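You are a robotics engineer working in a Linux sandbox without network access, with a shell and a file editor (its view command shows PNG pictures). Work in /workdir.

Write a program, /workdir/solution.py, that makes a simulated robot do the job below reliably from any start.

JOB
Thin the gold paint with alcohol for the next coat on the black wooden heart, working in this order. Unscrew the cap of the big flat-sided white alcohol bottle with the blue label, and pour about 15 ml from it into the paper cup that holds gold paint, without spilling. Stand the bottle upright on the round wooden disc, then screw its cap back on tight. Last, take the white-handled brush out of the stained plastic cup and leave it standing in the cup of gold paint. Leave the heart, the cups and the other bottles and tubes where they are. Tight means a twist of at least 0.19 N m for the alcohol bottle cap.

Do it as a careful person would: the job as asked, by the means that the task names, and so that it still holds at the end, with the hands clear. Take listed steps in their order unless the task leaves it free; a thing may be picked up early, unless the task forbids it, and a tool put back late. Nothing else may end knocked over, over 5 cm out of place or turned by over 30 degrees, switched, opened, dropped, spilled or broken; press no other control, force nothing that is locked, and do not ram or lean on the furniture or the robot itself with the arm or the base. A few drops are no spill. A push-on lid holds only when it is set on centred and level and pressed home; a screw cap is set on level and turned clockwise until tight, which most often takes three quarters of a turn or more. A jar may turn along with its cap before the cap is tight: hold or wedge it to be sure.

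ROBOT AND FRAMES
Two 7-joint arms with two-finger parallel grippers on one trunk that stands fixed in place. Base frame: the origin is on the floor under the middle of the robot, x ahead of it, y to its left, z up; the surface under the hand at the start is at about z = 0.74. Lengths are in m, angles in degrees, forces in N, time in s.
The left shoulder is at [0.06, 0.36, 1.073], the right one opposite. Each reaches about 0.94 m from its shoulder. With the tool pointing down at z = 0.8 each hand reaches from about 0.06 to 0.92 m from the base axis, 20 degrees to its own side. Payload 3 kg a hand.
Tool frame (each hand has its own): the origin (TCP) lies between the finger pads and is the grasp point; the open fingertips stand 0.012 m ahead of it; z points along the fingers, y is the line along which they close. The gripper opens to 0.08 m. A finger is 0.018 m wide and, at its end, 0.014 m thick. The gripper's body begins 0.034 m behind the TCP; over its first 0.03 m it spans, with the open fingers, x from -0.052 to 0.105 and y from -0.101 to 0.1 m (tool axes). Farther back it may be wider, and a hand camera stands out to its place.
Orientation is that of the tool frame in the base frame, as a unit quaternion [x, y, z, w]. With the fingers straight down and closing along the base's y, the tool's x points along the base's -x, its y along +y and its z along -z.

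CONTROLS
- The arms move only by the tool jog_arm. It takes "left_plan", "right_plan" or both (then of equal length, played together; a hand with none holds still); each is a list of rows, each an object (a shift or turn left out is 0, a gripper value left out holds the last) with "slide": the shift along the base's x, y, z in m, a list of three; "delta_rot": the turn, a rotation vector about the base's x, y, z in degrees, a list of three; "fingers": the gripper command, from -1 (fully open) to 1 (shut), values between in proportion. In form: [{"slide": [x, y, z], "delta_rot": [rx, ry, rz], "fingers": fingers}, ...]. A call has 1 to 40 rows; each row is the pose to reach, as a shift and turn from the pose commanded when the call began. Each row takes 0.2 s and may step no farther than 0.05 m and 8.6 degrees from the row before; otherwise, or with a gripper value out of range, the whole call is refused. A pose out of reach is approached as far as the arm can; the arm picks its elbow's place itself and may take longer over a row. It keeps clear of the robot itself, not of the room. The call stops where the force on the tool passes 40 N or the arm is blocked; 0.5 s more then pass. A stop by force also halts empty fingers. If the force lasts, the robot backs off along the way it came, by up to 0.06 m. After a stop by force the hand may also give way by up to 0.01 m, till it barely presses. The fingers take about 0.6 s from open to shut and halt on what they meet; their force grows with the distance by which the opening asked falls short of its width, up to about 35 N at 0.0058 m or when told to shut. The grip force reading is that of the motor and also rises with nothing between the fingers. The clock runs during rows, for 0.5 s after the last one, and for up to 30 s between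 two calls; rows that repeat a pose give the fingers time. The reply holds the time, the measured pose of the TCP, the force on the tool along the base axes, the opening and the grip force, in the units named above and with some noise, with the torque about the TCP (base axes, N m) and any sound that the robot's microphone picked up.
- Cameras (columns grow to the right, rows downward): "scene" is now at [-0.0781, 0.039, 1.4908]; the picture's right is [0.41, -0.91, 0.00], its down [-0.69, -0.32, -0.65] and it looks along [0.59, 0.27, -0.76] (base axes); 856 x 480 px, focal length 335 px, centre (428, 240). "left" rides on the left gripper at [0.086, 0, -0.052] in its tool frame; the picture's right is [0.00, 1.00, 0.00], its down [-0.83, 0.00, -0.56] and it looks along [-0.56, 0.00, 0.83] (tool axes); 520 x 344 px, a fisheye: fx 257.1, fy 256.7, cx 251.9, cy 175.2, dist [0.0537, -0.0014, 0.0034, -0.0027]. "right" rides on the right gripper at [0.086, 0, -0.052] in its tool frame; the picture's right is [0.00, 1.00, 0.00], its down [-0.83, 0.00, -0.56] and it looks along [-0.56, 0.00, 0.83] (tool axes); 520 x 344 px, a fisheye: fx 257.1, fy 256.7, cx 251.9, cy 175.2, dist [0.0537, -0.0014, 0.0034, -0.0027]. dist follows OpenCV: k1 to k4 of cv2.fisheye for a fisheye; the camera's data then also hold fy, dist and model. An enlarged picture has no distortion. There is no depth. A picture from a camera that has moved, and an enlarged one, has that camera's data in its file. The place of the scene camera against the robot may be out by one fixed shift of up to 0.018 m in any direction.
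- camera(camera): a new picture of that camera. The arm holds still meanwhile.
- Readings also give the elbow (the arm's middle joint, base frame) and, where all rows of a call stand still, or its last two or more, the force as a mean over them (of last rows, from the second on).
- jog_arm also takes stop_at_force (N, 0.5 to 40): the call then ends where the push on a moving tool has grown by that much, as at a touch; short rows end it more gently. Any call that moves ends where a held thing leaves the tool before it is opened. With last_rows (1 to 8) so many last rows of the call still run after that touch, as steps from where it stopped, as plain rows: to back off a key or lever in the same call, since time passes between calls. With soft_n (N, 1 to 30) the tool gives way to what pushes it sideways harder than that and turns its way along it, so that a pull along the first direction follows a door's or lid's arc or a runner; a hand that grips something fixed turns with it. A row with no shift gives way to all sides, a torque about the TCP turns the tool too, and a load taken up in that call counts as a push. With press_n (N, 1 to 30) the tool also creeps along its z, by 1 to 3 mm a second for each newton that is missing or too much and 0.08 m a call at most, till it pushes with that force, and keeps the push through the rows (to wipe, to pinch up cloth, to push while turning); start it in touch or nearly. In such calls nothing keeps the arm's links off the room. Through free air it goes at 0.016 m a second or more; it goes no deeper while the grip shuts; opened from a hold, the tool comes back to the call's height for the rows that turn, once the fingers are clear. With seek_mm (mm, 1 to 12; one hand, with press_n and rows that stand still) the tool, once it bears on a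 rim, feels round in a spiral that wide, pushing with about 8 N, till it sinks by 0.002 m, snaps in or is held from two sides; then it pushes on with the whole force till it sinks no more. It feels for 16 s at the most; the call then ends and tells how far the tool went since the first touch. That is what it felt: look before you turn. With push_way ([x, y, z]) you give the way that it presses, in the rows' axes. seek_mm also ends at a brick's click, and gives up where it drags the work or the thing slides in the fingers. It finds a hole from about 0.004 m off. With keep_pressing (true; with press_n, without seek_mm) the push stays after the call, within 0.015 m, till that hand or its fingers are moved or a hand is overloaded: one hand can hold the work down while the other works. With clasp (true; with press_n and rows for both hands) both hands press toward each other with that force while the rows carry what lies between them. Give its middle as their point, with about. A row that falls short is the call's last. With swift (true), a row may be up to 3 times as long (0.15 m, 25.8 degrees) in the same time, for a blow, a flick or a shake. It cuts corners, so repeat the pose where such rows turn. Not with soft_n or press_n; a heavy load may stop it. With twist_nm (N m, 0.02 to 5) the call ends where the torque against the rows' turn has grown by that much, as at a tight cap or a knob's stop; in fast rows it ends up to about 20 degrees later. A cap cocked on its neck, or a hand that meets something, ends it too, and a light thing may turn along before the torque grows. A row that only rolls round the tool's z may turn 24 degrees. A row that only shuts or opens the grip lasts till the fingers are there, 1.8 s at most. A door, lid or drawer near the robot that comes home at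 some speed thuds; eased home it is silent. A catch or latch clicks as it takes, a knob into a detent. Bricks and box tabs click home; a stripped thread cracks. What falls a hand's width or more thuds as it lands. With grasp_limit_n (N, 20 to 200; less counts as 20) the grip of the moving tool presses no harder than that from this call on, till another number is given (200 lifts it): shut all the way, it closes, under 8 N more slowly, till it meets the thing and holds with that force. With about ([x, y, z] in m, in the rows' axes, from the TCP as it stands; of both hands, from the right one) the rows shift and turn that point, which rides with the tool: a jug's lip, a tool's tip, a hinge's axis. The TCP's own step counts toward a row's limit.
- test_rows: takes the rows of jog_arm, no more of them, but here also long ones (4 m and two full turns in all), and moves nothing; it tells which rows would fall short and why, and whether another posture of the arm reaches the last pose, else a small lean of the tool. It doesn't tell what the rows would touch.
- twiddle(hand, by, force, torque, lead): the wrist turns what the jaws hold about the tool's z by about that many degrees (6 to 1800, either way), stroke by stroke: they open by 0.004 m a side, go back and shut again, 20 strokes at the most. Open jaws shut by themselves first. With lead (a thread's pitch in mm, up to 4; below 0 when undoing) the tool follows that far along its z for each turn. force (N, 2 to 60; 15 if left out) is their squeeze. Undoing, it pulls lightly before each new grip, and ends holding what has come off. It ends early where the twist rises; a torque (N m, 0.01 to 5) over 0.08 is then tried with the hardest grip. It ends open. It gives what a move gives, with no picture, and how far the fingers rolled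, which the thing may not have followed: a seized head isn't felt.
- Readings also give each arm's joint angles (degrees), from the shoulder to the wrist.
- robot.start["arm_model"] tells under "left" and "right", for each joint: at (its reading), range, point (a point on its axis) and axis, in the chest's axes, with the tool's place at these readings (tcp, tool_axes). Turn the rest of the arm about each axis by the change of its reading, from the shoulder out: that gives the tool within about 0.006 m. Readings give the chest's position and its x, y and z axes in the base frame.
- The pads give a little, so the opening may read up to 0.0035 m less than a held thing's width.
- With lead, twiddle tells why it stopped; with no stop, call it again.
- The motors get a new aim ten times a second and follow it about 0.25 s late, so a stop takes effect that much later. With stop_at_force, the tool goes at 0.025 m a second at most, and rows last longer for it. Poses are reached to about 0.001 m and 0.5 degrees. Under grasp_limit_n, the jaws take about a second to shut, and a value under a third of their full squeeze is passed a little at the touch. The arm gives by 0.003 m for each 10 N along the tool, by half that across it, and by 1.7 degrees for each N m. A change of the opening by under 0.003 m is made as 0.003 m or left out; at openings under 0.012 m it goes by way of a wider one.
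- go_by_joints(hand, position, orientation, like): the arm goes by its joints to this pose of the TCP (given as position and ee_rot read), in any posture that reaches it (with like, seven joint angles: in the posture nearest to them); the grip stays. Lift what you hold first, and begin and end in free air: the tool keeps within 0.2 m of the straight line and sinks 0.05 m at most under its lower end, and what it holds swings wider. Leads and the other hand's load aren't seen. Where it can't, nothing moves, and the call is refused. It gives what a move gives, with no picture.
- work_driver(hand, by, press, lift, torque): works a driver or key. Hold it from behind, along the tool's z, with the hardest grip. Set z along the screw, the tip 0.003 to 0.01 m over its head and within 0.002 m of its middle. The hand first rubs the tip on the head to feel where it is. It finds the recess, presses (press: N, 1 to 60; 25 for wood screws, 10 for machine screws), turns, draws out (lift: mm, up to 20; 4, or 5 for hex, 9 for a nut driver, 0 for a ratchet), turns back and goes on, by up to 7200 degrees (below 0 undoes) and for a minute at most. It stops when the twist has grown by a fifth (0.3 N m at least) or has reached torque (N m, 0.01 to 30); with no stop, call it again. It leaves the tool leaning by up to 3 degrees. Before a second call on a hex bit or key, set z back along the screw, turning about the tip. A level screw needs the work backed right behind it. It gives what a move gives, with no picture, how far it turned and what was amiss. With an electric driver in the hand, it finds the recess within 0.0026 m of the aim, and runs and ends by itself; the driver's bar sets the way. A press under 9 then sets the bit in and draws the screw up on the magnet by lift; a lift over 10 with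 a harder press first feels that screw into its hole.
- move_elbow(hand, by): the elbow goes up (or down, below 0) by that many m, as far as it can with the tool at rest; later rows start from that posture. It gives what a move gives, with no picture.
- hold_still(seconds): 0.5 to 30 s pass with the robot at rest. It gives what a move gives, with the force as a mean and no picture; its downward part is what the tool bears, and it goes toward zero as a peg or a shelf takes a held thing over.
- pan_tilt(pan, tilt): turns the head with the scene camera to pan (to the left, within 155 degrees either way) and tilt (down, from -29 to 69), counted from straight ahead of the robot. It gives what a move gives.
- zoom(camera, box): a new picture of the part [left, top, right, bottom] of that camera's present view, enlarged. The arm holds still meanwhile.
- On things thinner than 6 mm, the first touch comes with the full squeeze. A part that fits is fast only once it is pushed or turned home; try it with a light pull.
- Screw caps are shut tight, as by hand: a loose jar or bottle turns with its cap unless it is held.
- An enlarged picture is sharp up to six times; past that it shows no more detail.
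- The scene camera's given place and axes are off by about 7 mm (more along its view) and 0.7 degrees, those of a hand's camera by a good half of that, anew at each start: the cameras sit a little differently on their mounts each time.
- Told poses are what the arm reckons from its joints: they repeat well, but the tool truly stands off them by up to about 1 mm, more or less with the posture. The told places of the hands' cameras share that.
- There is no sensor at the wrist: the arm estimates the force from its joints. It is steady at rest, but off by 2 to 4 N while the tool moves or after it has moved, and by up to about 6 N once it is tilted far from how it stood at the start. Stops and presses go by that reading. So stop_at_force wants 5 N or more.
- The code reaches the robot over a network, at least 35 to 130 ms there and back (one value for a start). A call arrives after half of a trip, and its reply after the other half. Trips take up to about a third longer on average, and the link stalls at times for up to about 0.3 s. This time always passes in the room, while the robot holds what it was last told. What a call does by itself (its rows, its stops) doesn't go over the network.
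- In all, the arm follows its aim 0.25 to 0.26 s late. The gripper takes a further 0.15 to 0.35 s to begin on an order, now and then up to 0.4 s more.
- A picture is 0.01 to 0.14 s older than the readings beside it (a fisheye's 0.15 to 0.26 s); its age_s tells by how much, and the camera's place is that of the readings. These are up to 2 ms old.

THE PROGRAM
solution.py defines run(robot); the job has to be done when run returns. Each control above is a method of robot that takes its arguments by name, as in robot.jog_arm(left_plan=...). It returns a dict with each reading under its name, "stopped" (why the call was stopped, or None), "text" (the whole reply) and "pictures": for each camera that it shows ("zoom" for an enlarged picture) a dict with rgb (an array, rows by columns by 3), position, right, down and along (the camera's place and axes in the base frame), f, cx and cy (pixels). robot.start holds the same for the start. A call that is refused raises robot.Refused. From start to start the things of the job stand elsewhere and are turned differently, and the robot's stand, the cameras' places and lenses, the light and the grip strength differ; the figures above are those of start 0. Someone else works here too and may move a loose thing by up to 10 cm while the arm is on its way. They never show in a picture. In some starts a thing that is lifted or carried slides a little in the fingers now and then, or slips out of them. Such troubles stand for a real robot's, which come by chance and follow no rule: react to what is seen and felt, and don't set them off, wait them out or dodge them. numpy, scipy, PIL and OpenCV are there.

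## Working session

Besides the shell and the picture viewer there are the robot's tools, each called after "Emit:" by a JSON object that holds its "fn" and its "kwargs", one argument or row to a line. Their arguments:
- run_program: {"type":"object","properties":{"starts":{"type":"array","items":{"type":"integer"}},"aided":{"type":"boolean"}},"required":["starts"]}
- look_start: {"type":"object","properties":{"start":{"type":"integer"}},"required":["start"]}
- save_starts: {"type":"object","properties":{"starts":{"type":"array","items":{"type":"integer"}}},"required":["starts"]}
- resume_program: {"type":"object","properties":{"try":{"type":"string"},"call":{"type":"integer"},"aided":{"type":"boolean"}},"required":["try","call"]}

Start 0 reads:
clock: 0.0
left_position: [0.4304, 0.4347, 1.0952]
left_ee_rot: [0.0, 1.0, 0.0, 0.0]
left_wrist_force: [0.0, 0.0, 0.0]
left_ft_torque: [0.0, 0.0, 0.0]
left_opening: 0.0801
left_grip_force: 0.0
left_joint angles: [-11.5, -31.3, 0.1, 145.7, 0.0, 65.6, -11.4]
left_elbow: [-0.0321, 0.3408, 1.3859]
right_position: [0.5168, 0.0314, 1.0622]
right_ee_rot: [0.0, 1.0, 0.0, 0.0]
right_wrist_force: [0.0, 0.0, 0.0]
right_ft_torque: [0.0, 0.0, 0.0]
right_opening: 0.0801
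right_grip_force: 0.1
right_joint angles: [36.2, 9.6, 4.6, 107.6, -0.9, 62.9, 41.2]
right_elbow: [0.164, -0.276, 1.3708]
chest position: [0.0001, 0.0, 1.0729]
chest axes: [[1.0, 0.0004, 0.0], [-0.0004, 1.0, 0.0], [0.0, 0.0, 1.0]]
head pan, tilt: [24.4, 49.6]
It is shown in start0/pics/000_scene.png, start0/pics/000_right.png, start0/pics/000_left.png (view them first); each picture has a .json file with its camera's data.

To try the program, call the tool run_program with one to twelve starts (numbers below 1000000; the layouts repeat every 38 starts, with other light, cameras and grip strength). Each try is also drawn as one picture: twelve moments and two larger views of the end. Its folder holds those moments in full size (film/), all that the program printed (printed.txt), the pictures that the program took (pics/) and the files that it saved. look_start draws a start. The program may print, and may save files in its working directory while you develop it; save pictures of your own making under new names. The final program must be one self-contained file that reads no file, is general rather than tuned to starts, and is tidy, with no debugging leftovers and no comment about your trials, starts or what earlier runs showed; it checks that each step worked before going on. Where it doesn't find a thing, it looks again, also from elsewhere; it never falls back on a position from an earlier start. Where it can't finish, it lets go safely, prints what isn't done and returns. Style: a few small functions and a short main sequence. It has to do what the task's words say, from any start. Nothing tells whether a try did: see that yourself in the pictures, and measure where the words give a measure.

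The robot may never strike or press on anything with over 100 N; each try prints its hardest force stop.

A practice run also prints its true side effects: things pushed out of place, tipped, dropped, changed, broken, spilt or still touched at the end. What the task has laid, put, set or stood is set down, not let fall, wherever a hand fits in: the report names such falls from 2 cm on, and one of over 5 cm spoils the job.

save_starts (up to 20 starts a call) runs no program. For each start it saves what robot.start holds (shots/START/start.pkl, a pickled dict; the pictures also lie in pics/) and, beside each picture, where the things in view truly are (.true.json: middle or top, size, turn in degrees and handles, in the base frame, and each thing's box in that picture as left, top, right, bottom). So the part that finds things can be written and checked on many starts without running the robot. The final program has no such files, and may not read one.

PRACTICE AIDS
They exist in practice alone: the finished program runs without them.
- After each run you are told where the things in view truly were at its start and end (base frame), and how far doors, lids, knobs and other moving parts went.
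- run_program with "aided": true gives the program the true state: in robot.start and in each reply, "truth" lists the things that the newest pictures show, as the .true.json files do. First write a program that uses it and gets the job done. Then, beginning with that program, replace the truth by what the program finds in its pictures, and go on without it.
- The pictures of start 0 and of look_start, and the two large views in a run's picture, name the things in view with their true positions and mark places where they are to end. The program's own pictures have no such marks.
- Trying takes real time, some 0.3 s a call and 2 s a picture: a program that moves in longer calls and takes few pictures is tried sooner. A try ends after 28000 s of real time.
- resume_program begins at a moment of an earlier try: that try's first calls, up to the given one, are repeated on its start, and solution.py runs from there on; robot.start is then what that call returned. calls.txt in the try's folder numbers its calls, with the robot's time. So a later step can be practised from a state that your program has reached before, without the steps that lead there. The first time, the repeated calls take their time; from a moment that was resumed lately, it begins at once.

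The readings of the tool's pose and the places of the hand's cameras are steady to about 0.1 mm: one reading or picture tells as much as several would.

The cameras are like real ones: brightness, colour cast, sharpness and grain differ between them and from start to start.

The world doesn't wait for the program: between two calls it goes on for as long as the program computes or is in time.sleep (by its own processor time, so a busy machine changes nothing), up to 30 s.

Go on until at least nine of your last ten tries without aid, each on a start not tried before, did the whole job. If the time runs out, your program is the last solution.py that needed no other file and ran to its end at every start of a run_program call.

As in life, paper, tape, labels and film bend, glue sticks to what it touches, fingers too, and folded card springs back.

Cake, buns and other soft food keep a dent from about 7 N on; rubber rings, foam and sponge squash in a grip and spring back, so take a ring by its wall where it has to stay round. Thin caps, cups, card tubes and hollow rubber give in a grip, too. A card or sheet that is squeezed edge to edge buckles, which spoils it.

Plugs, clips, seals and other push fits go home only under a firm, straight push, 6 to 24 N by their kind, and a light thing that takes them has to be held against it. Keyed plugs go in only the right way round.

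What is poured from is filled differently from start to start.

```bash
cd /workdir; ls -laR . | head -50; cat start0/pics/*.json; nproc; free -g; python3 -c "import numpy, scipy, cv2, PIL; print(numpy.__version__, scipy.__version__, cv2.__version__, PIL.__version__)"; pip list 2>/dev/null
```

```text
.:
total 16
drwxr-xr-x  4 agent agent 4096 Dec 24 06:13 .
drwxr-xr-x 22 root  root  4096 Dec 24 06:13 ..
drwxr-xr-x  2 agent agent 4096 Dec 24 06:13 pics
drwxr-xr-x  3 agent agent 4096 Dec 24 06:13 start0

./pics:
total 8
drwxr-xr-x 2 agent agent 4096 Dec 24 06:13 .
drwxr-xr-x 4 agent agent 4096 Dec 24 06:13 ..

./start0:
total 12
drwxr-xr-x 3 agent agent 4096 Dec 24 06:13 .
drwxr-xr-x 4 agent agent 4096 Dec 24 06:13 ..
drwxr-xr-x 2 agent agent 4096 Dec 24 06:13 pics

./start0/pics:
total 1100
drwxr-xr-x 2 agent agent   4096 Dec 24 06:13 .
drwxr-xr-x 3 agent agent   4096 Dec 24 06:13 ..
-rw-r--r-- 1 agent agent    269 Jan  1  1970 000_left.json
-rw-r--r-- 1 agent agent 258216 Jan  1  1970 000_left.png
-rw-r--r-- 1 agent agent    271 Jan  1  1970 000_right.json
-rw-r--r-- 1 agent agent 266279 Jan  1  1970 000_right.png
-rw-r--r-- 1 agent agent    197 Jan  1  1970 000_scene.json
-rw-r--r-- 1 agent agent 569542 Jan  1  1970 000_scene.png
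{"position": [0.3456, 0.4349, 1.1471], "right": [0.0, 1.0, 0.0011], "down": [0.8265, -0.0006, 0.5629], "along": [0.5629, 0.0009, -0.8265], "f": 257.1, "cx": 251.9, "cy": 175.2, "fy": 256.7, "dist": [0.0537, -0.0014, 0.0034, -0.0027], "model": "fisheye", "age_s": 0.231}{"position": [0.4303, 0.031, 1.1128], "right": [0.0003, 1.0, 0.0012], "down": [0.8269, -0.0009, 0.5624], "along": [0.5624, 0.0008, -0.8269], "f": 257.1, "cx": 251.9, "cy": 175.2, "fy": 256.7, "dist": [0.0537, -0.0014, 0.0034, -0.0027], "model": "fisheye", "age_s": 0.184}{"position": [-0.0781, 0.039, 1.4908], "right": [0.4141, -0.9102, 0.0], "down": [-0.6927, -0.3151, -0.6488], "along": [0.5905, 0.2687, -0.761], "f": 335.2, "cx": 428.0, "cy": 240.0, "age_s": 0.048}2
               total        used        free      shared  buff/cache   available
Mem:               3           0           3           0           0           3
Swap:              0           0           0
2.3.5 1.16.1 4.12.0 12.3.0
```

View /workdir/start0/pics/000_scene.png

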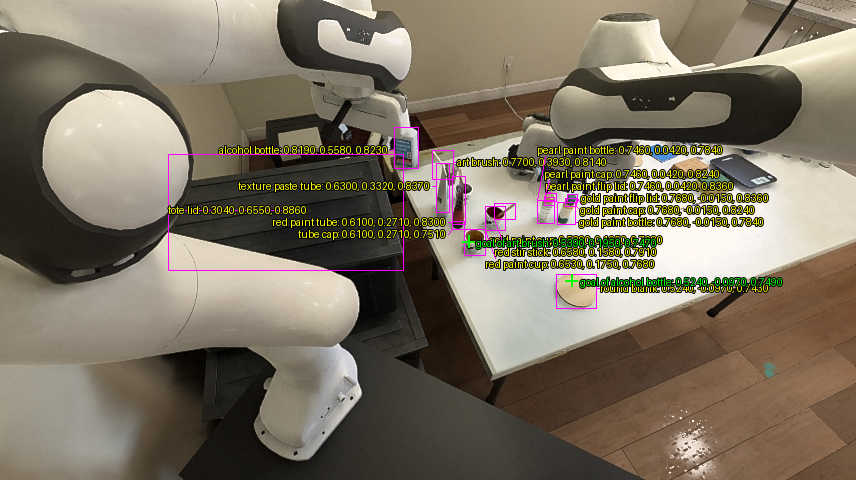

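View /workdir/start0/pics/000_right.png

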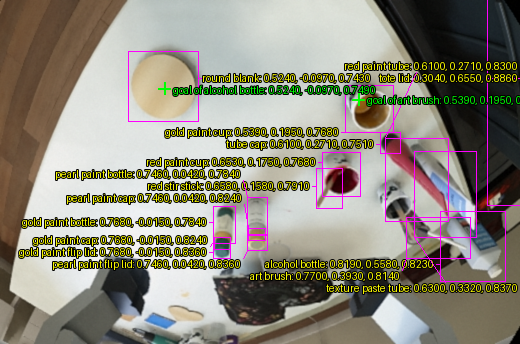

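View /workdir/start0/pics/000_left.png

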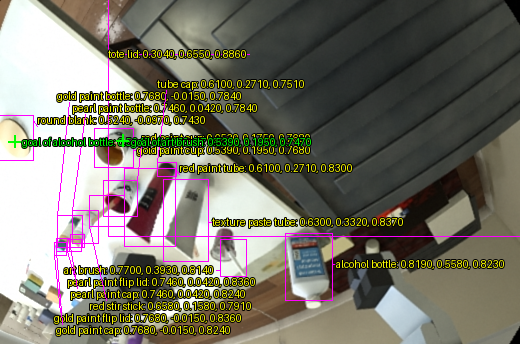

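Emit:
{"fn": "save_starts", "kwargs": {
  "starts": [0,1,2,3,4,5,6,7,8,9,10,11,12,13,14,15,16,17,18,19]
}}

```text
shots/0: start.pkl, pics/000_scene.true.json, pics/000_right.true.json, pics/000_left.true.json
shots/1: start.pkl, pics/000_scene.true.json, pics/000_right.true.json, pics/000_left.true.json
shots/2: start.pkl, pics/000_scene.true.json, pics/000_right.true.json, pics/000_left.true.json
shots/3: start.pkl, pics/000_scene.true.json, pics/000_right.true.json, pics/000_left.true.json
shots/4: start.pkl, pics/000_scene.true.json, pics/000_right.true.json, pics/000_left.true.json
shots/5: start.pkl, pics/000_scene.true.json, pics/000_right.true.json, pics/000_left.true.json
shots/6: start.pkl, pics/000_scene.true.json, pics/000_right.true.json, pics/000_left.true.json
shots/7: start.pkl, pics/000_scene.true.json, pics/000_right.true.json, pics/000_left.true.json
shots/8: start.pkl, pics/000_scene.true.json, pics/000_right.true.json, pics/000_left.true.json
shots/9: start.pkl, pics/000_scene.true.json, pics/000_right.true.json, pics/000_left.true.json
shots/10: start.pkl, pics/000_scene.true.json, pics/000_right.true.json, pics/000_left.true.json
shots/11: start.pkl, pics/000_scene.true.json, pics/000_right.true.json, pics/000_left.true.json
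shots/12: start.pkl, pics/000_scene.true.json, pics/000_right.true.json, pics/000_left.true.json
shots/13: start.pkl, pics/000_scene.true.json, pics/000_right.true.json, pics/000_left.true.json
shots/14: start.pkl, pics/000_scene.true.json, pics/000_right.true.json, pics/000_left.true.json
shots/15: start.pkl, pics/000_scene.true.json, pics/000_right.true.json, pics/000_left.true.json
shots/16: start.pkl, pics/000_scene.true.json, pics/000_right.true.json, pics/000_left.true.json
shots/17: start.pkl, pics/000_scene.true.json, pics/000_right.true.json, pics/000_left.true.json
shots/18: start.pkl, pics/000_scene.true.json, pics/000_right.true.json, pics/000_left.true.json
shots/19: start.pkl, pics/000_scene.true.json, pics/000_right.true.json, pics/000_left.true.json
```

```bash
cd /workdir; ls -la shots/0 shots/0/pics; cat shots/0/pics/000_scene.true.json; echo; cat shots/0/pics/000_right.true.json; python3 -c "
import pickle
d=pickle.load(open('shots/0/start.pkl','rb'))
for k,v in d.items():
    if k=='pictures':
        for c,p in v.items(): print(c,{a:(b.shape if hasattr(b,'shape') else b) for a,b in p.items()})
    else: print(k,repr(v))
"
```

```text
shots/0:
total 2272
drwxr-xr-x  3 agent agent    4096 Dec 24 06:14 .
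drwxr-xr-x 22 agent agent    4096 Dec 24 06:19 ..
drwxr-xr-x  2 agent agent    4096 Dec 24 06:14 pics
-rw-r--r--  1 agent agent 2310840 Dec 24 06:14 start.pkl

shots/0/pics:
total 1052
drwxr-xr-x 2 agent agent   4096 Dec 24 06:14 .
drwxr-xr-x 3 agent agent   4096 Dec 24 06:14 ..
-rw-r--r-- 1 agent agent    269 Jan  1  1970 000_left.json
-rw-r--r-- 1 agent agent 235997 Jan  1  1970 000_left.png
-rw-r--r-- 1 agent agent   2960 Jan  1  1970 000_left.true.json
-rw-r--r-- 1 agent agent    271 Jan  1  1970 000_right.json
-rw-r--r-- 1 agent agent 239276 Jan  1  1970 000_right.png
-rw-r--r-- 1 agent agent   2973 Jan  1  1970 000_right.true.json
-rw-r--r-- 1 agent agent    197 Jan  1  1970 000_scene.json
-rw-r--r-- 1 agent agent 564118 Jan  1  1970 000_scene.png
-rw-r--r-- 1 agent agent   2975 Jan  1  1970 000_scene.true.json
{"time_s": 0.0, "things": [{"name": "alcohol bottle", "centre": [0.819, 0.558, 0.823], "size": [0.076, 0.051, 0.166], "yaw": -83.0, "tilt": 0, "foot_top_z": [0.74, 0.906], "box": [394, 127, 418, 168]}, {"name": "gold paint cup", "centre": [0.539, 0.195, 0.768], "size": [0.054, 0.054, 0.056], "yaw": -119.0, "tilt": 0, "foot_top_z": [0.74, 0.796], "box": [464, 229, 485, 255]}, {"name": "round blank", "centre": [0.524, -0.097, 0.743], "size": [0.1, 0.1, 0.006], "yaw": -38.0, "tilt": 0, "foot_top_z": [0.74, 0.746], "box": [556, 274, 596, 308]}, {"name": "art brush", "centre": [0.77, 0.393, 0.814], "size": [0.008, 0.008, 0.16], "yaw": -136.0, "tilt": 30, "foot_top_z": [0.743, 0.885], "box": [432, 150, 453, 179]}, {"name": "pearl paint flip lid", "centre": [0.746, 0.042, 0.836], "handles": [[0.747, 0.028, 0.837]], "moves": "turns", "axis": [-1.0, -0.1, 0.0], "pivot": [0.745, 0.056, 0.832], "now": -0.0, "shut_open": [0.0, 150.0], "box": [545, 193, 556, 201]}, {"name":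 "tote lid", "centre": [0.304, 0.655, 0.886], "size": [0.578, 0.398, 0.012], "yaw": -50.0, "tilt": 0, "foot_top_z": [0.88, 0.892], "box": [168, 154, 403, 270]}, {"name": "pearl paint cap", "centre": [0.746, 0.042, 0.824], "size": [0.027, 0.027, 0.016], "yaw": 40.0, "tilt": 0, "foot_top_z": [0.816, 0.831], "box": [544, 197, 554, 205]}, {"name": "red stir stick", "centre": [0.658, 0.158, 0.791], "size": [0.01, 0.002, 0.114], "yaw": 25.0, "tilt": 36, "foot_top_z": [0.744, 0.838], "box": [494, 203, 515, 219]}, {"name": "gold paint flip lid", "centre": [0.768, -0.015, 0.836], "handles": [[0.783, -0.018, 0.837]], "moves": "turns", "axis": [-0.18, -0.98, 0.0], "pivot": [0.754, -0.012, 0.832], "now": -0.0, "shut_open": [0.0, 150.0], "box": [567, 194, 577, 202]}, {"name": "texture paste tube", "centre": [0.63, 0.332, 0.837], "size": [0.055, 0.039, 0.157], "yaw": -146.0, "tilt": 180, "foot_top_z": [0.759, 0.916], "box": [436, 163, 449, 212]}, {"name": "gold paint cap", "centre": [0.768, -0.015, 0.824], "size": [0.027, 0.027, 0.016], "yaw": 45.0, "tilt": 0, "foot_top_z": [0.816, 0.831], "box": [565, 198, 576, 206]}, {"name": "red paint tube", "centre": [0.61, 0.271, 0.83], "size": [0.045, 0.037, 0.157], "yaw": -142.0, "tilt": 180, "foot_top_z": [0.752, 0.909], "box": [452, 176, 465, 224]}, {"name": "red paint cup", "centre": [0.653, 0.175, 0.768], "size": [0.056, 0.052, 0.056], "yaw": 39.0, "tilt": 0, "foot_top_z": [0.74, 0.796], "box": [485, 206, 505, 230]}, {"name": "pearl paint bottle", "centre": [0.746, 0.042, 0.784], "size": [0.033, 0.033, 0.088], "yaw": 40.0, "tilt": 0, "foot_top_z": [0.74, 0.828], "box": [537, 200, 554, 223]}, {"name": "gold paint bottle", "centre": [0.768, -0.015, 0.784], "size": [0.033, 0.033, 0.088], "yaw": 45.0, "tilt": 0, "foot_top_z": [0.74, 0.828], "box":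 [557, 202, 575, 224]}, {"name": "tube cap", "centre": [0.61, 0.271, 0.751], "size": [0.035, 0.035, 0.022], "yaw": -142.0, "tilt": 180, "foot_top_z": [0.74, 0.762], "box": [452, 221, 464, 229]}]}
{"time_s": 0.0, "things": [{"name": "alcohol bottle", "centre": [0.819, 0.558, 0.823], "size": [0.076, 0.051, 0.166], "yaw": -83.0, "tilt": 0, "foot_top_z": [0.74, 0.906], "box": [440, 211, 505, 281]}, {"name": "gold paint cup", "centre": [0.539, 0.195, 0.768], "size": [0.054, 0.054, 0.056], "yaw": -119.0, "tilt": 0, "foot_top_z": [0.74, 0.796], "box": [345, 85, 393, 132]}, {"name": "round blank", "centre": [0.524, -0.097, 0.743], "size": [0.1, 0.1, 0.006], "yaw": -38.0, "tilt": 0, "foot_top_z": [0.74, 0.746], "box": [128, 51, 198, 121]}, {"name": "art brush", "centre": [0.77, 0.393, 0.814], "size": [0.008, 0.008, 0.16], "yaw": -136.0, "tilt": 30, "foot_top_z": [0.743, 0.885], "box": [406, 217, 470, 258]}, {"name": "pearl paint flip lid", "centre": [0.746, 0.042, 0.836], "handles": [[0.747, 0.028, 0.837]], "moves": "turns", "axis": [-1.0, -0.1, 0.0], "pivot": [0.745, 0.056, 0.832], "now": -0.0, "shut_open": [0.0, 150.0], "box": [247, 235, 267, 250]}, {"name": "tote lid", "centre": [0.304, 0.655, 0.886], "size": [0.578, 0.398, 0.012], "yaw": -50.0, "tilt": 0, "foot_top_z": [0.88, 0.892], "box": [487, -44, 562, 205]}, {"name": "pearl paint cap", "centre": [0.746, 0.042, 0.824], "size": [0.027, 0.027, 0.016], "yaw": 40.0, "tilt": 0, "foot_top_z": [0.816, 0.831], "box": [248, 228, 265, 240]}, {"name": "red stir stick", "centre": [0.658, 0.158, 0.791], "size": [0.01, 0.002, 0.114], "yaw": 25.0, "tilt": 36, "foot_top_z": [0.744, 0.838], "box": [316, 168, 342, 208]}, {"name": "gold paint flip lid", "centre": [0.768, -0.015, 0.836], "handles": [[0.783, -0.018, 0.837]], "moves": "turns",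 "axis": [-0.18, -0.98, 0.0], "pivot": [0.754, -0.012, 0.832], "now": -0.0, "shut_open": [0.0, 150.0], "box": [213, 243, 230, 258]}, {"name": "texture paste tube", "centre": [0.63, 0.332, 0.837], "size": [0.055, 0.039, 0.157], "yaw": -146.0, "tilt": 180, "foot_top_z": [0.759, 0.916], "box": [414, 151, 476, 237]}, {"name": "gold paint cap", "centre": [0.768, -0.015, 0.824], "size": [0.027, 0.027, 0.016], "yaw": 45.0, "tilt": 0, "foot_top_z": [0.816, 0.831], "box": [214, 237, 230, 249]}, {"name": "red paint tube", "centre": [0.61, 0.271, 0.83], "size": [0.045, 0.037, 0.157], "yaw": -142.0, "tilt": 180, "foot_top_z": [0.752, 0.909], "box": [385, 138, 448, 221]}, {"name": "red paint cup", "centre": [0.653, 0.175, 0.768], "size": [0.056, 0.052, 0.056], "yaw": 39.0, "tilt": 0, "foot_top_z": [0.74, 0.796], "box": [322, 152, 360, 196]}, {"name": "pearl paint bottle", "centre": [0.746, 0.042, 0.784], "size": [0.033, 0.033, 0.088], "yaw": 40.0, "tilt": 0, "foot_top_z": [0.74, 0.828], "box": [247, 197, 267, 234]}, {"name": "gold paint bottle", "centre": [0.768, -0.015, 0.784], "size": [0.033, 0.033, 0.088], "yaw": 45.0, "tilt": 0, "foot_top_z": [0.74, 0.828], "box": [213, 206, 235, 243]}, {"name": "tube cap", "centre": [0.61, 0.271, 0.751], "size": [0.035, 0.035, 0.022], "yaw": -142.0, "tilt": 180, "foot_top_z": [0.74, 0.762], "box": [380, 132, 400, 153]}]}stopped None
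text 'clock: 0.0\nleft_position: [0.4304, 0.4347, 1.0952]\nleft_ee_rot: [0.0, 1.0, 0.0, 0.0]\nleft_wrist_force: [0.0, 0.0, 0.0]\nleft_ft_torque: [0.0, 0.0, 0.0]\nleft_opening: 0.0801\nleft_grip_force: 0.0\nleft_joint angles: [-11.5, -31.3, 0.1, 145.7, 0.0, 65.6, -11.4]\nleft_elbow: [-0.0321, 0.3408, 1.3859]\nright_position: [0.5168, 0.0314, 1.0622]\nright_ee_rot: [0.0, 1.0, 0.0, 0.0]\nright_wrist_force: [0.0, 0.0, 0.0]\nright_ft_torque: [0.0, 0.0, 0.0]\nright_opening: 0.0801\nright_grip_force: 0.1\nright_joint angles: [36.2, 9.6, 4.6, 107.6, -0.9, 62.9, 41.2]\nright_elbow: [0.164, -0.276, 1.3708]\nchest position: [0.0001, 0.0, 1.0729]\nchest axes: [[1.0, 0.0004, 0.0], [-0.0004, 1.0, 0.0], [0.0, 0.0, 1.0]]\nhead pan, tilt: [24.4, 49.6]'
clock 0.0
left_position [0.4304, 0.4347, 1.0952]
left_ee_rot [0.0, 1.0, 0.0, 0.0]
left_wrist_force [0.0, 0.0, 0.0]
left_ft_torque [0.0, 0.0, 0.0]
left_opening 0.0801
left_grip_force 0.0
left_joint angles [-11.5, -31.3, 0.1, 145.7, 0.0, 65.6, -11.4]
left_elbow [-0.0321, 0.3408, 1.3859]
right_position [0.5168, 0.0314, 1.0622]
right_ee_rot [0.0, 1.0, 0.0, 0.0]
right_wrist_force [0.0, 0.0, 0.0]
right_ft_torque [0.0, 0.0, 0.0]
right_opening 0.0801
right_grip_force 0.1
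right_joint angles [36.2, 9.6, 4.6, 107.6, -0.9, 62.9, 41.2]
right_elbow [0.164, -0.276, 1.3708]
chest position [0.0001, 0.0, 1.0729]
chest axes [[1.0, 0.0004, 0.0], [-0.0004, 1.0, 0.0], [0.0, 0.0, 1.0]]
head pan, tilt [24.4, 49.6]
scene {'position': (3,), 'right': (3,), 'down': (3,), 'along': (3,), 'f': 335.2, 'cx': 428.0, 'cy': 240.0, 'age_s': 0.048, 'rgb': (480, 856, 3)}
right {'position': (3,), 'right': (3,), 'down': (3,), 'along': (3,), 'f': 257.1, 'cx': 251.9, 'cy': 175.2, 'fy': 256.7, 'dist': (4,), 'model': 'fisheye', 'age_s': 0.184, 'rgb': (344, 520, 3)}
left {'position': (3,), 'right': (3,), 'down': (3,), 'along': (3,), 'f': 257.1, 'cx': 251.9, 'cy': 175.2, 'fy': 256.7, 'dist': (4,), 'model': 'fisheye', 'age_s': 0.231, 'rgb': (344, 520, 3)}
arm_model {'left': {'at': [-11.47, -31.31, 0.09, 145.74, 0.05, 65.55, -11.39], 'range': [[-164.0, 164.0], [-99.0, 99.0], [-164.0, 164.0], [6.0, 174.0], [-164.0, 164.0], [-33.0, 179.0], [-209.0, 119.0]], 'point': [[0.06, 0.36, 0.0], [0.06, 0.36, 0.0], [-0.101, 0.3273, 0.27], [-0.0319, 0.3412, 0.3128], [0.3443, 0.4171, 0.2292], [0.3443, 0.4171, 0.2292], [0.4306, 0.4345, 0.1222]], 'axis': [[0.0, 0.0, -1.0], [-0.1988, 0.98, 0.0], [0.5093, 0.1033, -0.8543], [-0.1976, 0.9803, 0.0008], [-0.8925, -0.1802, 0.4135], [-0.1979, 0.9802, 0.0], [-0.0003, -0.0001, 1.0]], 'slides': [False, False, False, False, False, False, False], 'tcp': [0.4306, 0.4345, 0.0222], 'tool_axes': [[-1.0, -0.0004, -0.0003], [-0.0004, 1.0, 0.0001], [0.0003, 0.0001, -1.0]]}, 'right': {'at': [36.21, 9.58, 4.62, 107.6, -0.86, 62.86, 41.17], 'range': [[-164.0, 164.0], [-99.0, 99.0], [-164.0, 164.0], [6.0, 174.0], [-164.0, 164.0], [-33.0, 179.0], [-209.0, 119.0]], 'point': [[0.06, -0.36, 0.0], [0.06, -0.36, 0.0], [0.1024, -0.3289, 0.3116], [0.1639, -0.2757, 0.2979], [0.4504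, -0.027, 0.1961], [0.4504, -0.027, 0.1961], [0.5166, 0.031, 0.0891]], 'axis': [[0.0, 0.0, 1.0], [-0.5907, 0.8069, 0.0], [0.1343, 0.0983, 0.9861], [-0.6529, 0.7573, 0.0134], [0.67, 0.5856, -0.4563], [-0.6581, 0.7529, 0.0], [-0.0001, 0.0, -1.0]], 'slides': [False, False, False, False, False, False, False], 'tcp': [0.5166, 0.031, -0.0109], 'tool_axes': [[-1.0, 0.0002, 0.0001], [0.0002, 1.0, 0.0], [-0.0001, 0.0, -1.0]]}}
```

Emit:
{"fn": "save_starts", "kwargs": {
  "starts": [20,21,22,23,24,25,26,27,28,29,30,31,32,33,34,35,36,37]
}}

```text
shots/20: start.pkl, pics/000_scene.true.json, pics/000_right.true.json, pics/000_left.true.json
shots/21: start.pkl, pics/000_scene.true.json, pics/000_right.true.json, pics/000_left.true.json
shots/22: start.pkl, pics/000_scene.true.json, pics/000_right.true.json, pics/000_left.true.json
shots/23: start.pkl, pics/000_scene.true.json, pics/000_right.true.json, pics/000_left.true.json
shots/24: start.pkl, pics/000_scene.true.json, pics/000_right.true.json, pics/000_left.true.json
shots/25: start.pkl, pics/000_scene.true.json, pics/000_right.true.json, pics/000_left.true.json
shots/26: start.pkl, pics/000_scene.true.json, pics/000_right.true.json, pics/000_left.true.json
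shots/27: start.pkl, pics/000_scene.true.json, pics/000_right.true.json, pics/000_left.true.json
shots/28: start.pkl, pics/000_scene.true.json, pics/000_right.true.json, pics/000_left.true.json
shots/29: start.pkl, pics/000_scene.true.json, pics/000_right.true.json, pics/000_left.true.json
shots/30: start.pkl, pics/000_scene.true.json, pics/000_right.true.json, pics/000_left.true.json
shots/31: start.pkl, pics/000_scene.true.json, pics/000_right.true.json, pics/000_left.true.json
shots/32: start.pkl, pics/000_scene.true.json, pics/000_right.true.json, pics/000_left.true.json
shots/33: start.pkl, pics/000_scene.true.json, pics/000_right.true.json, pics/000_left.true.json
shots/34: start.pkl, pics/000_scene.true.json, pics/000_right.true.json, pics/000_left.true.json
shots/35: start.pkl, pics/000_scene.true.json, pics/000_right.true.json, pics/000_left.true.json
shots/36: start.pkl, pics/000_scene.true.json, pics/000_right.true.json, pics/000_left.true.json
shots/37: start.pkl, pics/000_scene.true.json, pics/000_right.true.json, pics/000_left.true.json
```

```bash
cd /workdir; mkdir -p dev; cat > dev/mont.py <<'E'
import sys, cv2, numpy as np
def mont(ims, cols, out, scale=1.0):
    h=max(i.shape[0] for i in ims); w=max(i.shape[1] for i in ims)
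    rows=(len(ims)+cols-1)//cols
    M=np.zeros((rows*h,cols*w,3),np.uint8)
    for k,i in enumerate(ims):
        r,c=divmod(k,cols); M[r*h:r*h+i.shape[0],c*w:c*w+i.shape[1]]=i
    if scale!=1: M=cv2.resize(M,None,fx=scale,fy=scale,interpolation=cv2.INTER_AREA if scale<1 else cv2.INTER_CUBIC)
    cv2.imwrite(out,M)
if __name__=='__main__':
    out=sys.argv[1]; cols=int(sys.argv[2]); sc=float(sys.argv[3])
    mont([cv2.imread(f) for f in sys.argv[4:]],cols,out,sc)
E
python3 dev/mont.py dev/m0.png 2 1 shots/{0,1,2,3,4,5}/pics/000_scene.png
python3 - <<'E'
import json,pickle,glob,numpy as np
for s in range(38):
    try: d=pickle.load(open(f'shots/{s}/start.pkl','rb'))
    except: continue
    T={}
    for c in ['scene','left','right']:
        for t in json.load(open(f'shots/{s}/pics/000_{c}.true.json'))['things']: T[t['name']]=t
    def g(n):
        t=T.get(n)
        return f"{t['centre']} y{t.get('yaw')}" if t else None
    print(s,'B',g('alcohol bottle'),'C',g('gold paint cup'),'D',g('round blank'),'Br',g('art brush'),'tote',g('tote lid'),d['head pan, tilt'])
E
```

```text
0 B [0.819, 0.558, 0.823] y-83.0 C [0.539, 0.195, 0.768] y-119.0 D [0.524, -0.097, 0.743] y-38.0 Br [0.77, 0.393, 0.814] y-136.0 tote [0.304, 0.655, 0.886] y-50.0 [24.4, 49.6]
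1 B [0.92, -0.088, 0.823] y9.0 C [0.508, 0.054, 0.768] y-106.0 D [0.482, -0.206, 0.743] y-115.0 Br [0.872, 0.083, 0.814] y179.0 tote None [-3.7, 53.1]
2 B [0.931, 0.199, 0.823] y1.0 C [0.436, 0.094, 0.768] y-33.0 D [0.402, -0.007, 0.743] y-4.0 Br [0.822, 0.233, 0.814] y179.0 tote None [13.7, 45.3]
3 B [0.308, -0.517, 0.823] y111.0 C [0.736, -0.527, 0.768] y74.0 D [0.912, -0.22, 0.743] y-67.0 Br [0.478, -0.433, 0.814] y-1.0 tote None [-31.7, 50.5]
4 B [0.915, -0.087, 0.823] y-150.0 C [0.486, 0.043, 0.768] y60.0 D [0.377, -0.312, 0.743] y-53.0 Br [0.822, 0.033, 0.814] y179.0 tote None [-7.6, 44.2]
5 B [0.936, 0.164, 0.823] y-101.0 C [0.719, -0.009, 0.768] y84.0 D [0.261, -0.014, 0.743] y-50.0 Br [0.822, 0.133, 0.814] y179.0 tote None [10.6, 50.6]
6 B [0.935, 0.211, 0.823] y151.0 C [0.485, 0.001, 0.768] y-13.0 D [0.288, 0.115, 0.743] y-127.0 Br [0.822, 0.133, 0.814] y179.0 tote [0.525, 0.645, 0.886] y-90.0 [29.1, 46.7]
7 B [0.964, 0.301, 0.823] y-77.0 C [0.54, 0.312, 0.768] y160.0 D [0.375, -0.102, 0.743] y68.0 Br [0.822, 0.233, 0.814] y179.0 tote [0.525, 0.745, 0.886] y-90.0 [6.9, 40.2]
8 B [0.955, 0.423, 0.823] y-8.0 C [0.672, 0.002, 0.768] y-7.0 D [0.361, 0.009, 0.743] y-131.0 Br [0.77, 0.393, 0.814] y-136.0 tote None [-7.6, 43.5]
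9 B [0.933, 0.157, 0.823] y-65.0 C [0.664, 0.104, 0.768] y-8.0 D [0.236, 0.026, 0.743] y-77.0 Br [0.822, 0.233, 0.814] y179.0 tote None [-9.9, 49.3]
10 B [0.906, -0.068, 0.823] y-148.0 C [0.479, -0.064, 0.768] y23.0 D [0.25, -0.166, 0.743] y59.0 Br [0.822, 0.083, 0.814] y179.0 tote None [-27.9, 46.7]
11 B [0.819, 0.005, 0.823] y124.0 C [0.485, 0.066, 0.768] y-128.0 D [0.292, -0.032, 0.743] y-76.0 Br [0.872, 0.133, 0.814] y179.0 tote [0.575, 0.645, 0.886] y-90.0 [2.4, 49.4]
12 B [0.948, 0.221, 0.823] y156.0 C [0.818, -0.014, 0.768] y-93.0 D [0.296, 0.155, 0.743] y127.0 Br [0.872, 0.133, 0.814] y179.0 tote None [-7.7, 53.6]
13 B [0.93, 0.114, 0.823] y92.0 C [0.499, 0.133, 0.768] y99.0 D [0.35, -0.15, 0.743] y-14.0 Br [0.822, 0.133, 0.814] y179.0 tote [0.525, 0.645, 0.886] y-90.0 [12.4, 44.5]
14 B [0.821, -0.009, 0.823] y15.0 C [0.561, 0.223, 0.768] y-133.0 D [0.451, 0.162, 0.743] y65.0 Br [0.872, 0.133, 0.814] y179.0 tote [0.575, 0.645, 0.886] y-90.0 [8.8, 51.0]
15 B [0.914, 0.07, 0.823] y148.0 C [0.787, 0.017, 0.768] y-4.0 D [0.27, -0.056, 0.743] y-87.0 Br [0.822, 0.133, 0.814] y179.0 tote None [-1.1, 48.7]
16 B [0.894, -0.021, 0.823] y76.0 C [0.495, 0.041, 0.768] y-67.0 D [0.386, -0.145, 0.743] y8.0 Br [0.822, 0.133, 0.814] y179.0 tote None [-9.0, 50.6]
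17 B [0.237, -0.344, 0.823] y101.0 C [0.49, -0.324, 0.768] y2.0 D [0.91, -0.36, 0.743] y123.0 Br [0.428, -0.483, 0.814] y-1.0 tote None [-44.3, 55.0]
18 B [0.955, 0.228, 0.823] y30.0 C [0.726, 0.116, 0.768] y-70.0 D [0.427, 0.229, 0.743] y-108.0 Br [0.822, 0.233, 0.814] y179.0 tote [0.525, 0.745, 0.886] y-90.0 [-9.9, 44.9]
19 B [0.872, 0.204, 0.823] y90.0 C [0.512, 0.179, 0.768] y50.0 D [0.255, -0.141, 0.743] y-92.0 Br [0.822, 0.133, 0.814] y179.0 tote None [-11.6, 52.8]
20 B [0.894, -0.029, 0.823] y7.0 C [0.426, 0.087, 0.768] y-102.0 D [0.41, -0.087, 0.743] y96.0 Br [0.822, 0.083, 0.814] y179.0 tote None [-20.8, 42.0]
21 B [0.914, 0.084, 0.823] y-28.0 C [0.497, -0.025, 0.768] y-13.0 D [0.338, 0.179, 0.743] y-144.0 Br [0.822, 0.133, 0.814] y179.0 tote None [18.9, 52.0]
22 B [0.966, -0.392, 0.823] y119.0 C [0.686, -0.406, 0.768] y-166.0 D [0.319, -0.363, 0.743] y177.0 Br [0.822, -0.267, 0.814] y179.0 tote [0.525, 0.245, 0.886] y-90.0 [-6.5, 49.7]
23 B [0.796, 0.039, 0.823] y161.0 C [0.773, 0.285, 0.768] y157.0 D [0.269, 0.159, 0.743] y-92.0 Br [0.822, 0.183, 0.814] y179.0 tote None [22.4, 48.3]
24 B [0.946, 0.244, 0.823] y-96.0 C [0.759, 0.086, 0.768] y-107.0 D [0.41, -0.055, 0.743] y-148.0 Br [0.822, 0.233, 0.814] y179.0 tote None [21.3, 47.4]
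25 B [0.929, 0.196, 0.823] y-148.0 C [0.705, -0.001, 0.768] y-115.0 D [0.231, 0.115, 0.743] y162.0 Br [0.822, 0.133, 0.814] y179.0 tote [0.525, 0.645, 0.886] y-90.0 [29.0, 48.3]
26 B [0.349, -0.261, 0.823] y124.0 C [0.539, -0.278, 0.768] y25.0 D [0.905, -0.105, 0.743] y-110.0 Br [0.478, -0.433, 0.814] y-1.0 tote None [-39.0, 52.9]
27 B [0.863, 0.549, 0.823] y116.0 C [0.498, 0.255, 0.768] y-55.0 D [0.508, -0.13, 0.743] y30.0 Br [0.77, 0.393, 0.814] y-136.0 tote [0.304, 0.655, 0.886] y-50.0 [19.9, 41.3]
28 B [0.965, 0.324, 0.823] y155.0 C [0.515, 0.32, 0.768] y-87.0 D [0.297, 0.194, 0.743] y-4.0 Br [0.822, 0.233, 0.814] y179.0 tote [0.525, 0.745, 0.886] y-90.0 [12.3, 49.8]
29 B [0.946, -0.217, 0.823] y4.0 C [0.52, 0.003, 0.768] y145.0 D [0.288, -0.187, 0.743] y-143.0 Br [0.822, -0.067, 0.814] y179.0 tote [0.525, 0.445, 0.886] y-90.0 [-9.9, 50.5]
30 B [0.931, -0.125, 0.823] y-100.0 C [0.676, -0.101, 0.768] y91.0 D [0.294, -0.269, 0.743] y-173.0 Br [0.822, 0.033, 0.814] y179.0 tote None [-13.8, 55.0]
31 B [0.959, 0.249, 0.823] y70.0 C [0.848, 0.093, 0.768] y-110.0 D [0.248, 0.151, 0.743] y-51.0 Br [0.822, 0.233, 0.814] y179.0 tote None [4.6, 47.1]
32 B [0.955, 0.227, 0.823] y-172.0 C [0.534, 0.293, 0.768] y178.0 D [0.232, 0.104, 0.743] y103.0 Br [0.822, 0.233, 0.814] y179.0 tote None [0.7, 54.0]
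33 B [0.907, 0.496, 0.823] y-95.0 C [0.518, 0.308, 0.768] y-20.0 D [0.47, -0.078, 0.743] y-56.0 Br [0.77, 0.464, 0.814] y-136.0 tote [0.339, 0.616, 0.886] y-47.0 [6.4, 54.4]
34 B [0.939, 0.149, 0.823] y6.0 C [0.779, -0.003, 0.768] y-87.0 D [0.269, -0.066, 0.743] y24.0 Br [0.822, 0.133, 0.814] y179.0 tote [0.525, 0.645, 0.886] y-90.0 [0.8, 50.9]
35 B [0.963, 0.322, 0.823] y-95.0 C [0.46, 0.395, 0.768] y-20.0 D [0.247, 0.266, 0.743] y-60.0 Br [0.823, 0.433, 0.814] y179.0 tote None [36.1, 52.3]
36 B [0.393, -0.381, 0.823] y-42.0 C [0.844, -0.378, 0.768] y-97.0 D [0.945, -0.329, 0.743] y125.0 Br [0.528, -0.383, 0.814] y-1.0 tote None [-32.4, 45.7]
37 B [0.348, -0.221, 0.823] y-130.0 C [0.527, -0.216, 0.768] y17.0 D [0.956, -0.221, 0.743] y50.0 Br [0.528, -0.383, 0.814] y-1.0 tote None [-15.5, 55.5]
```

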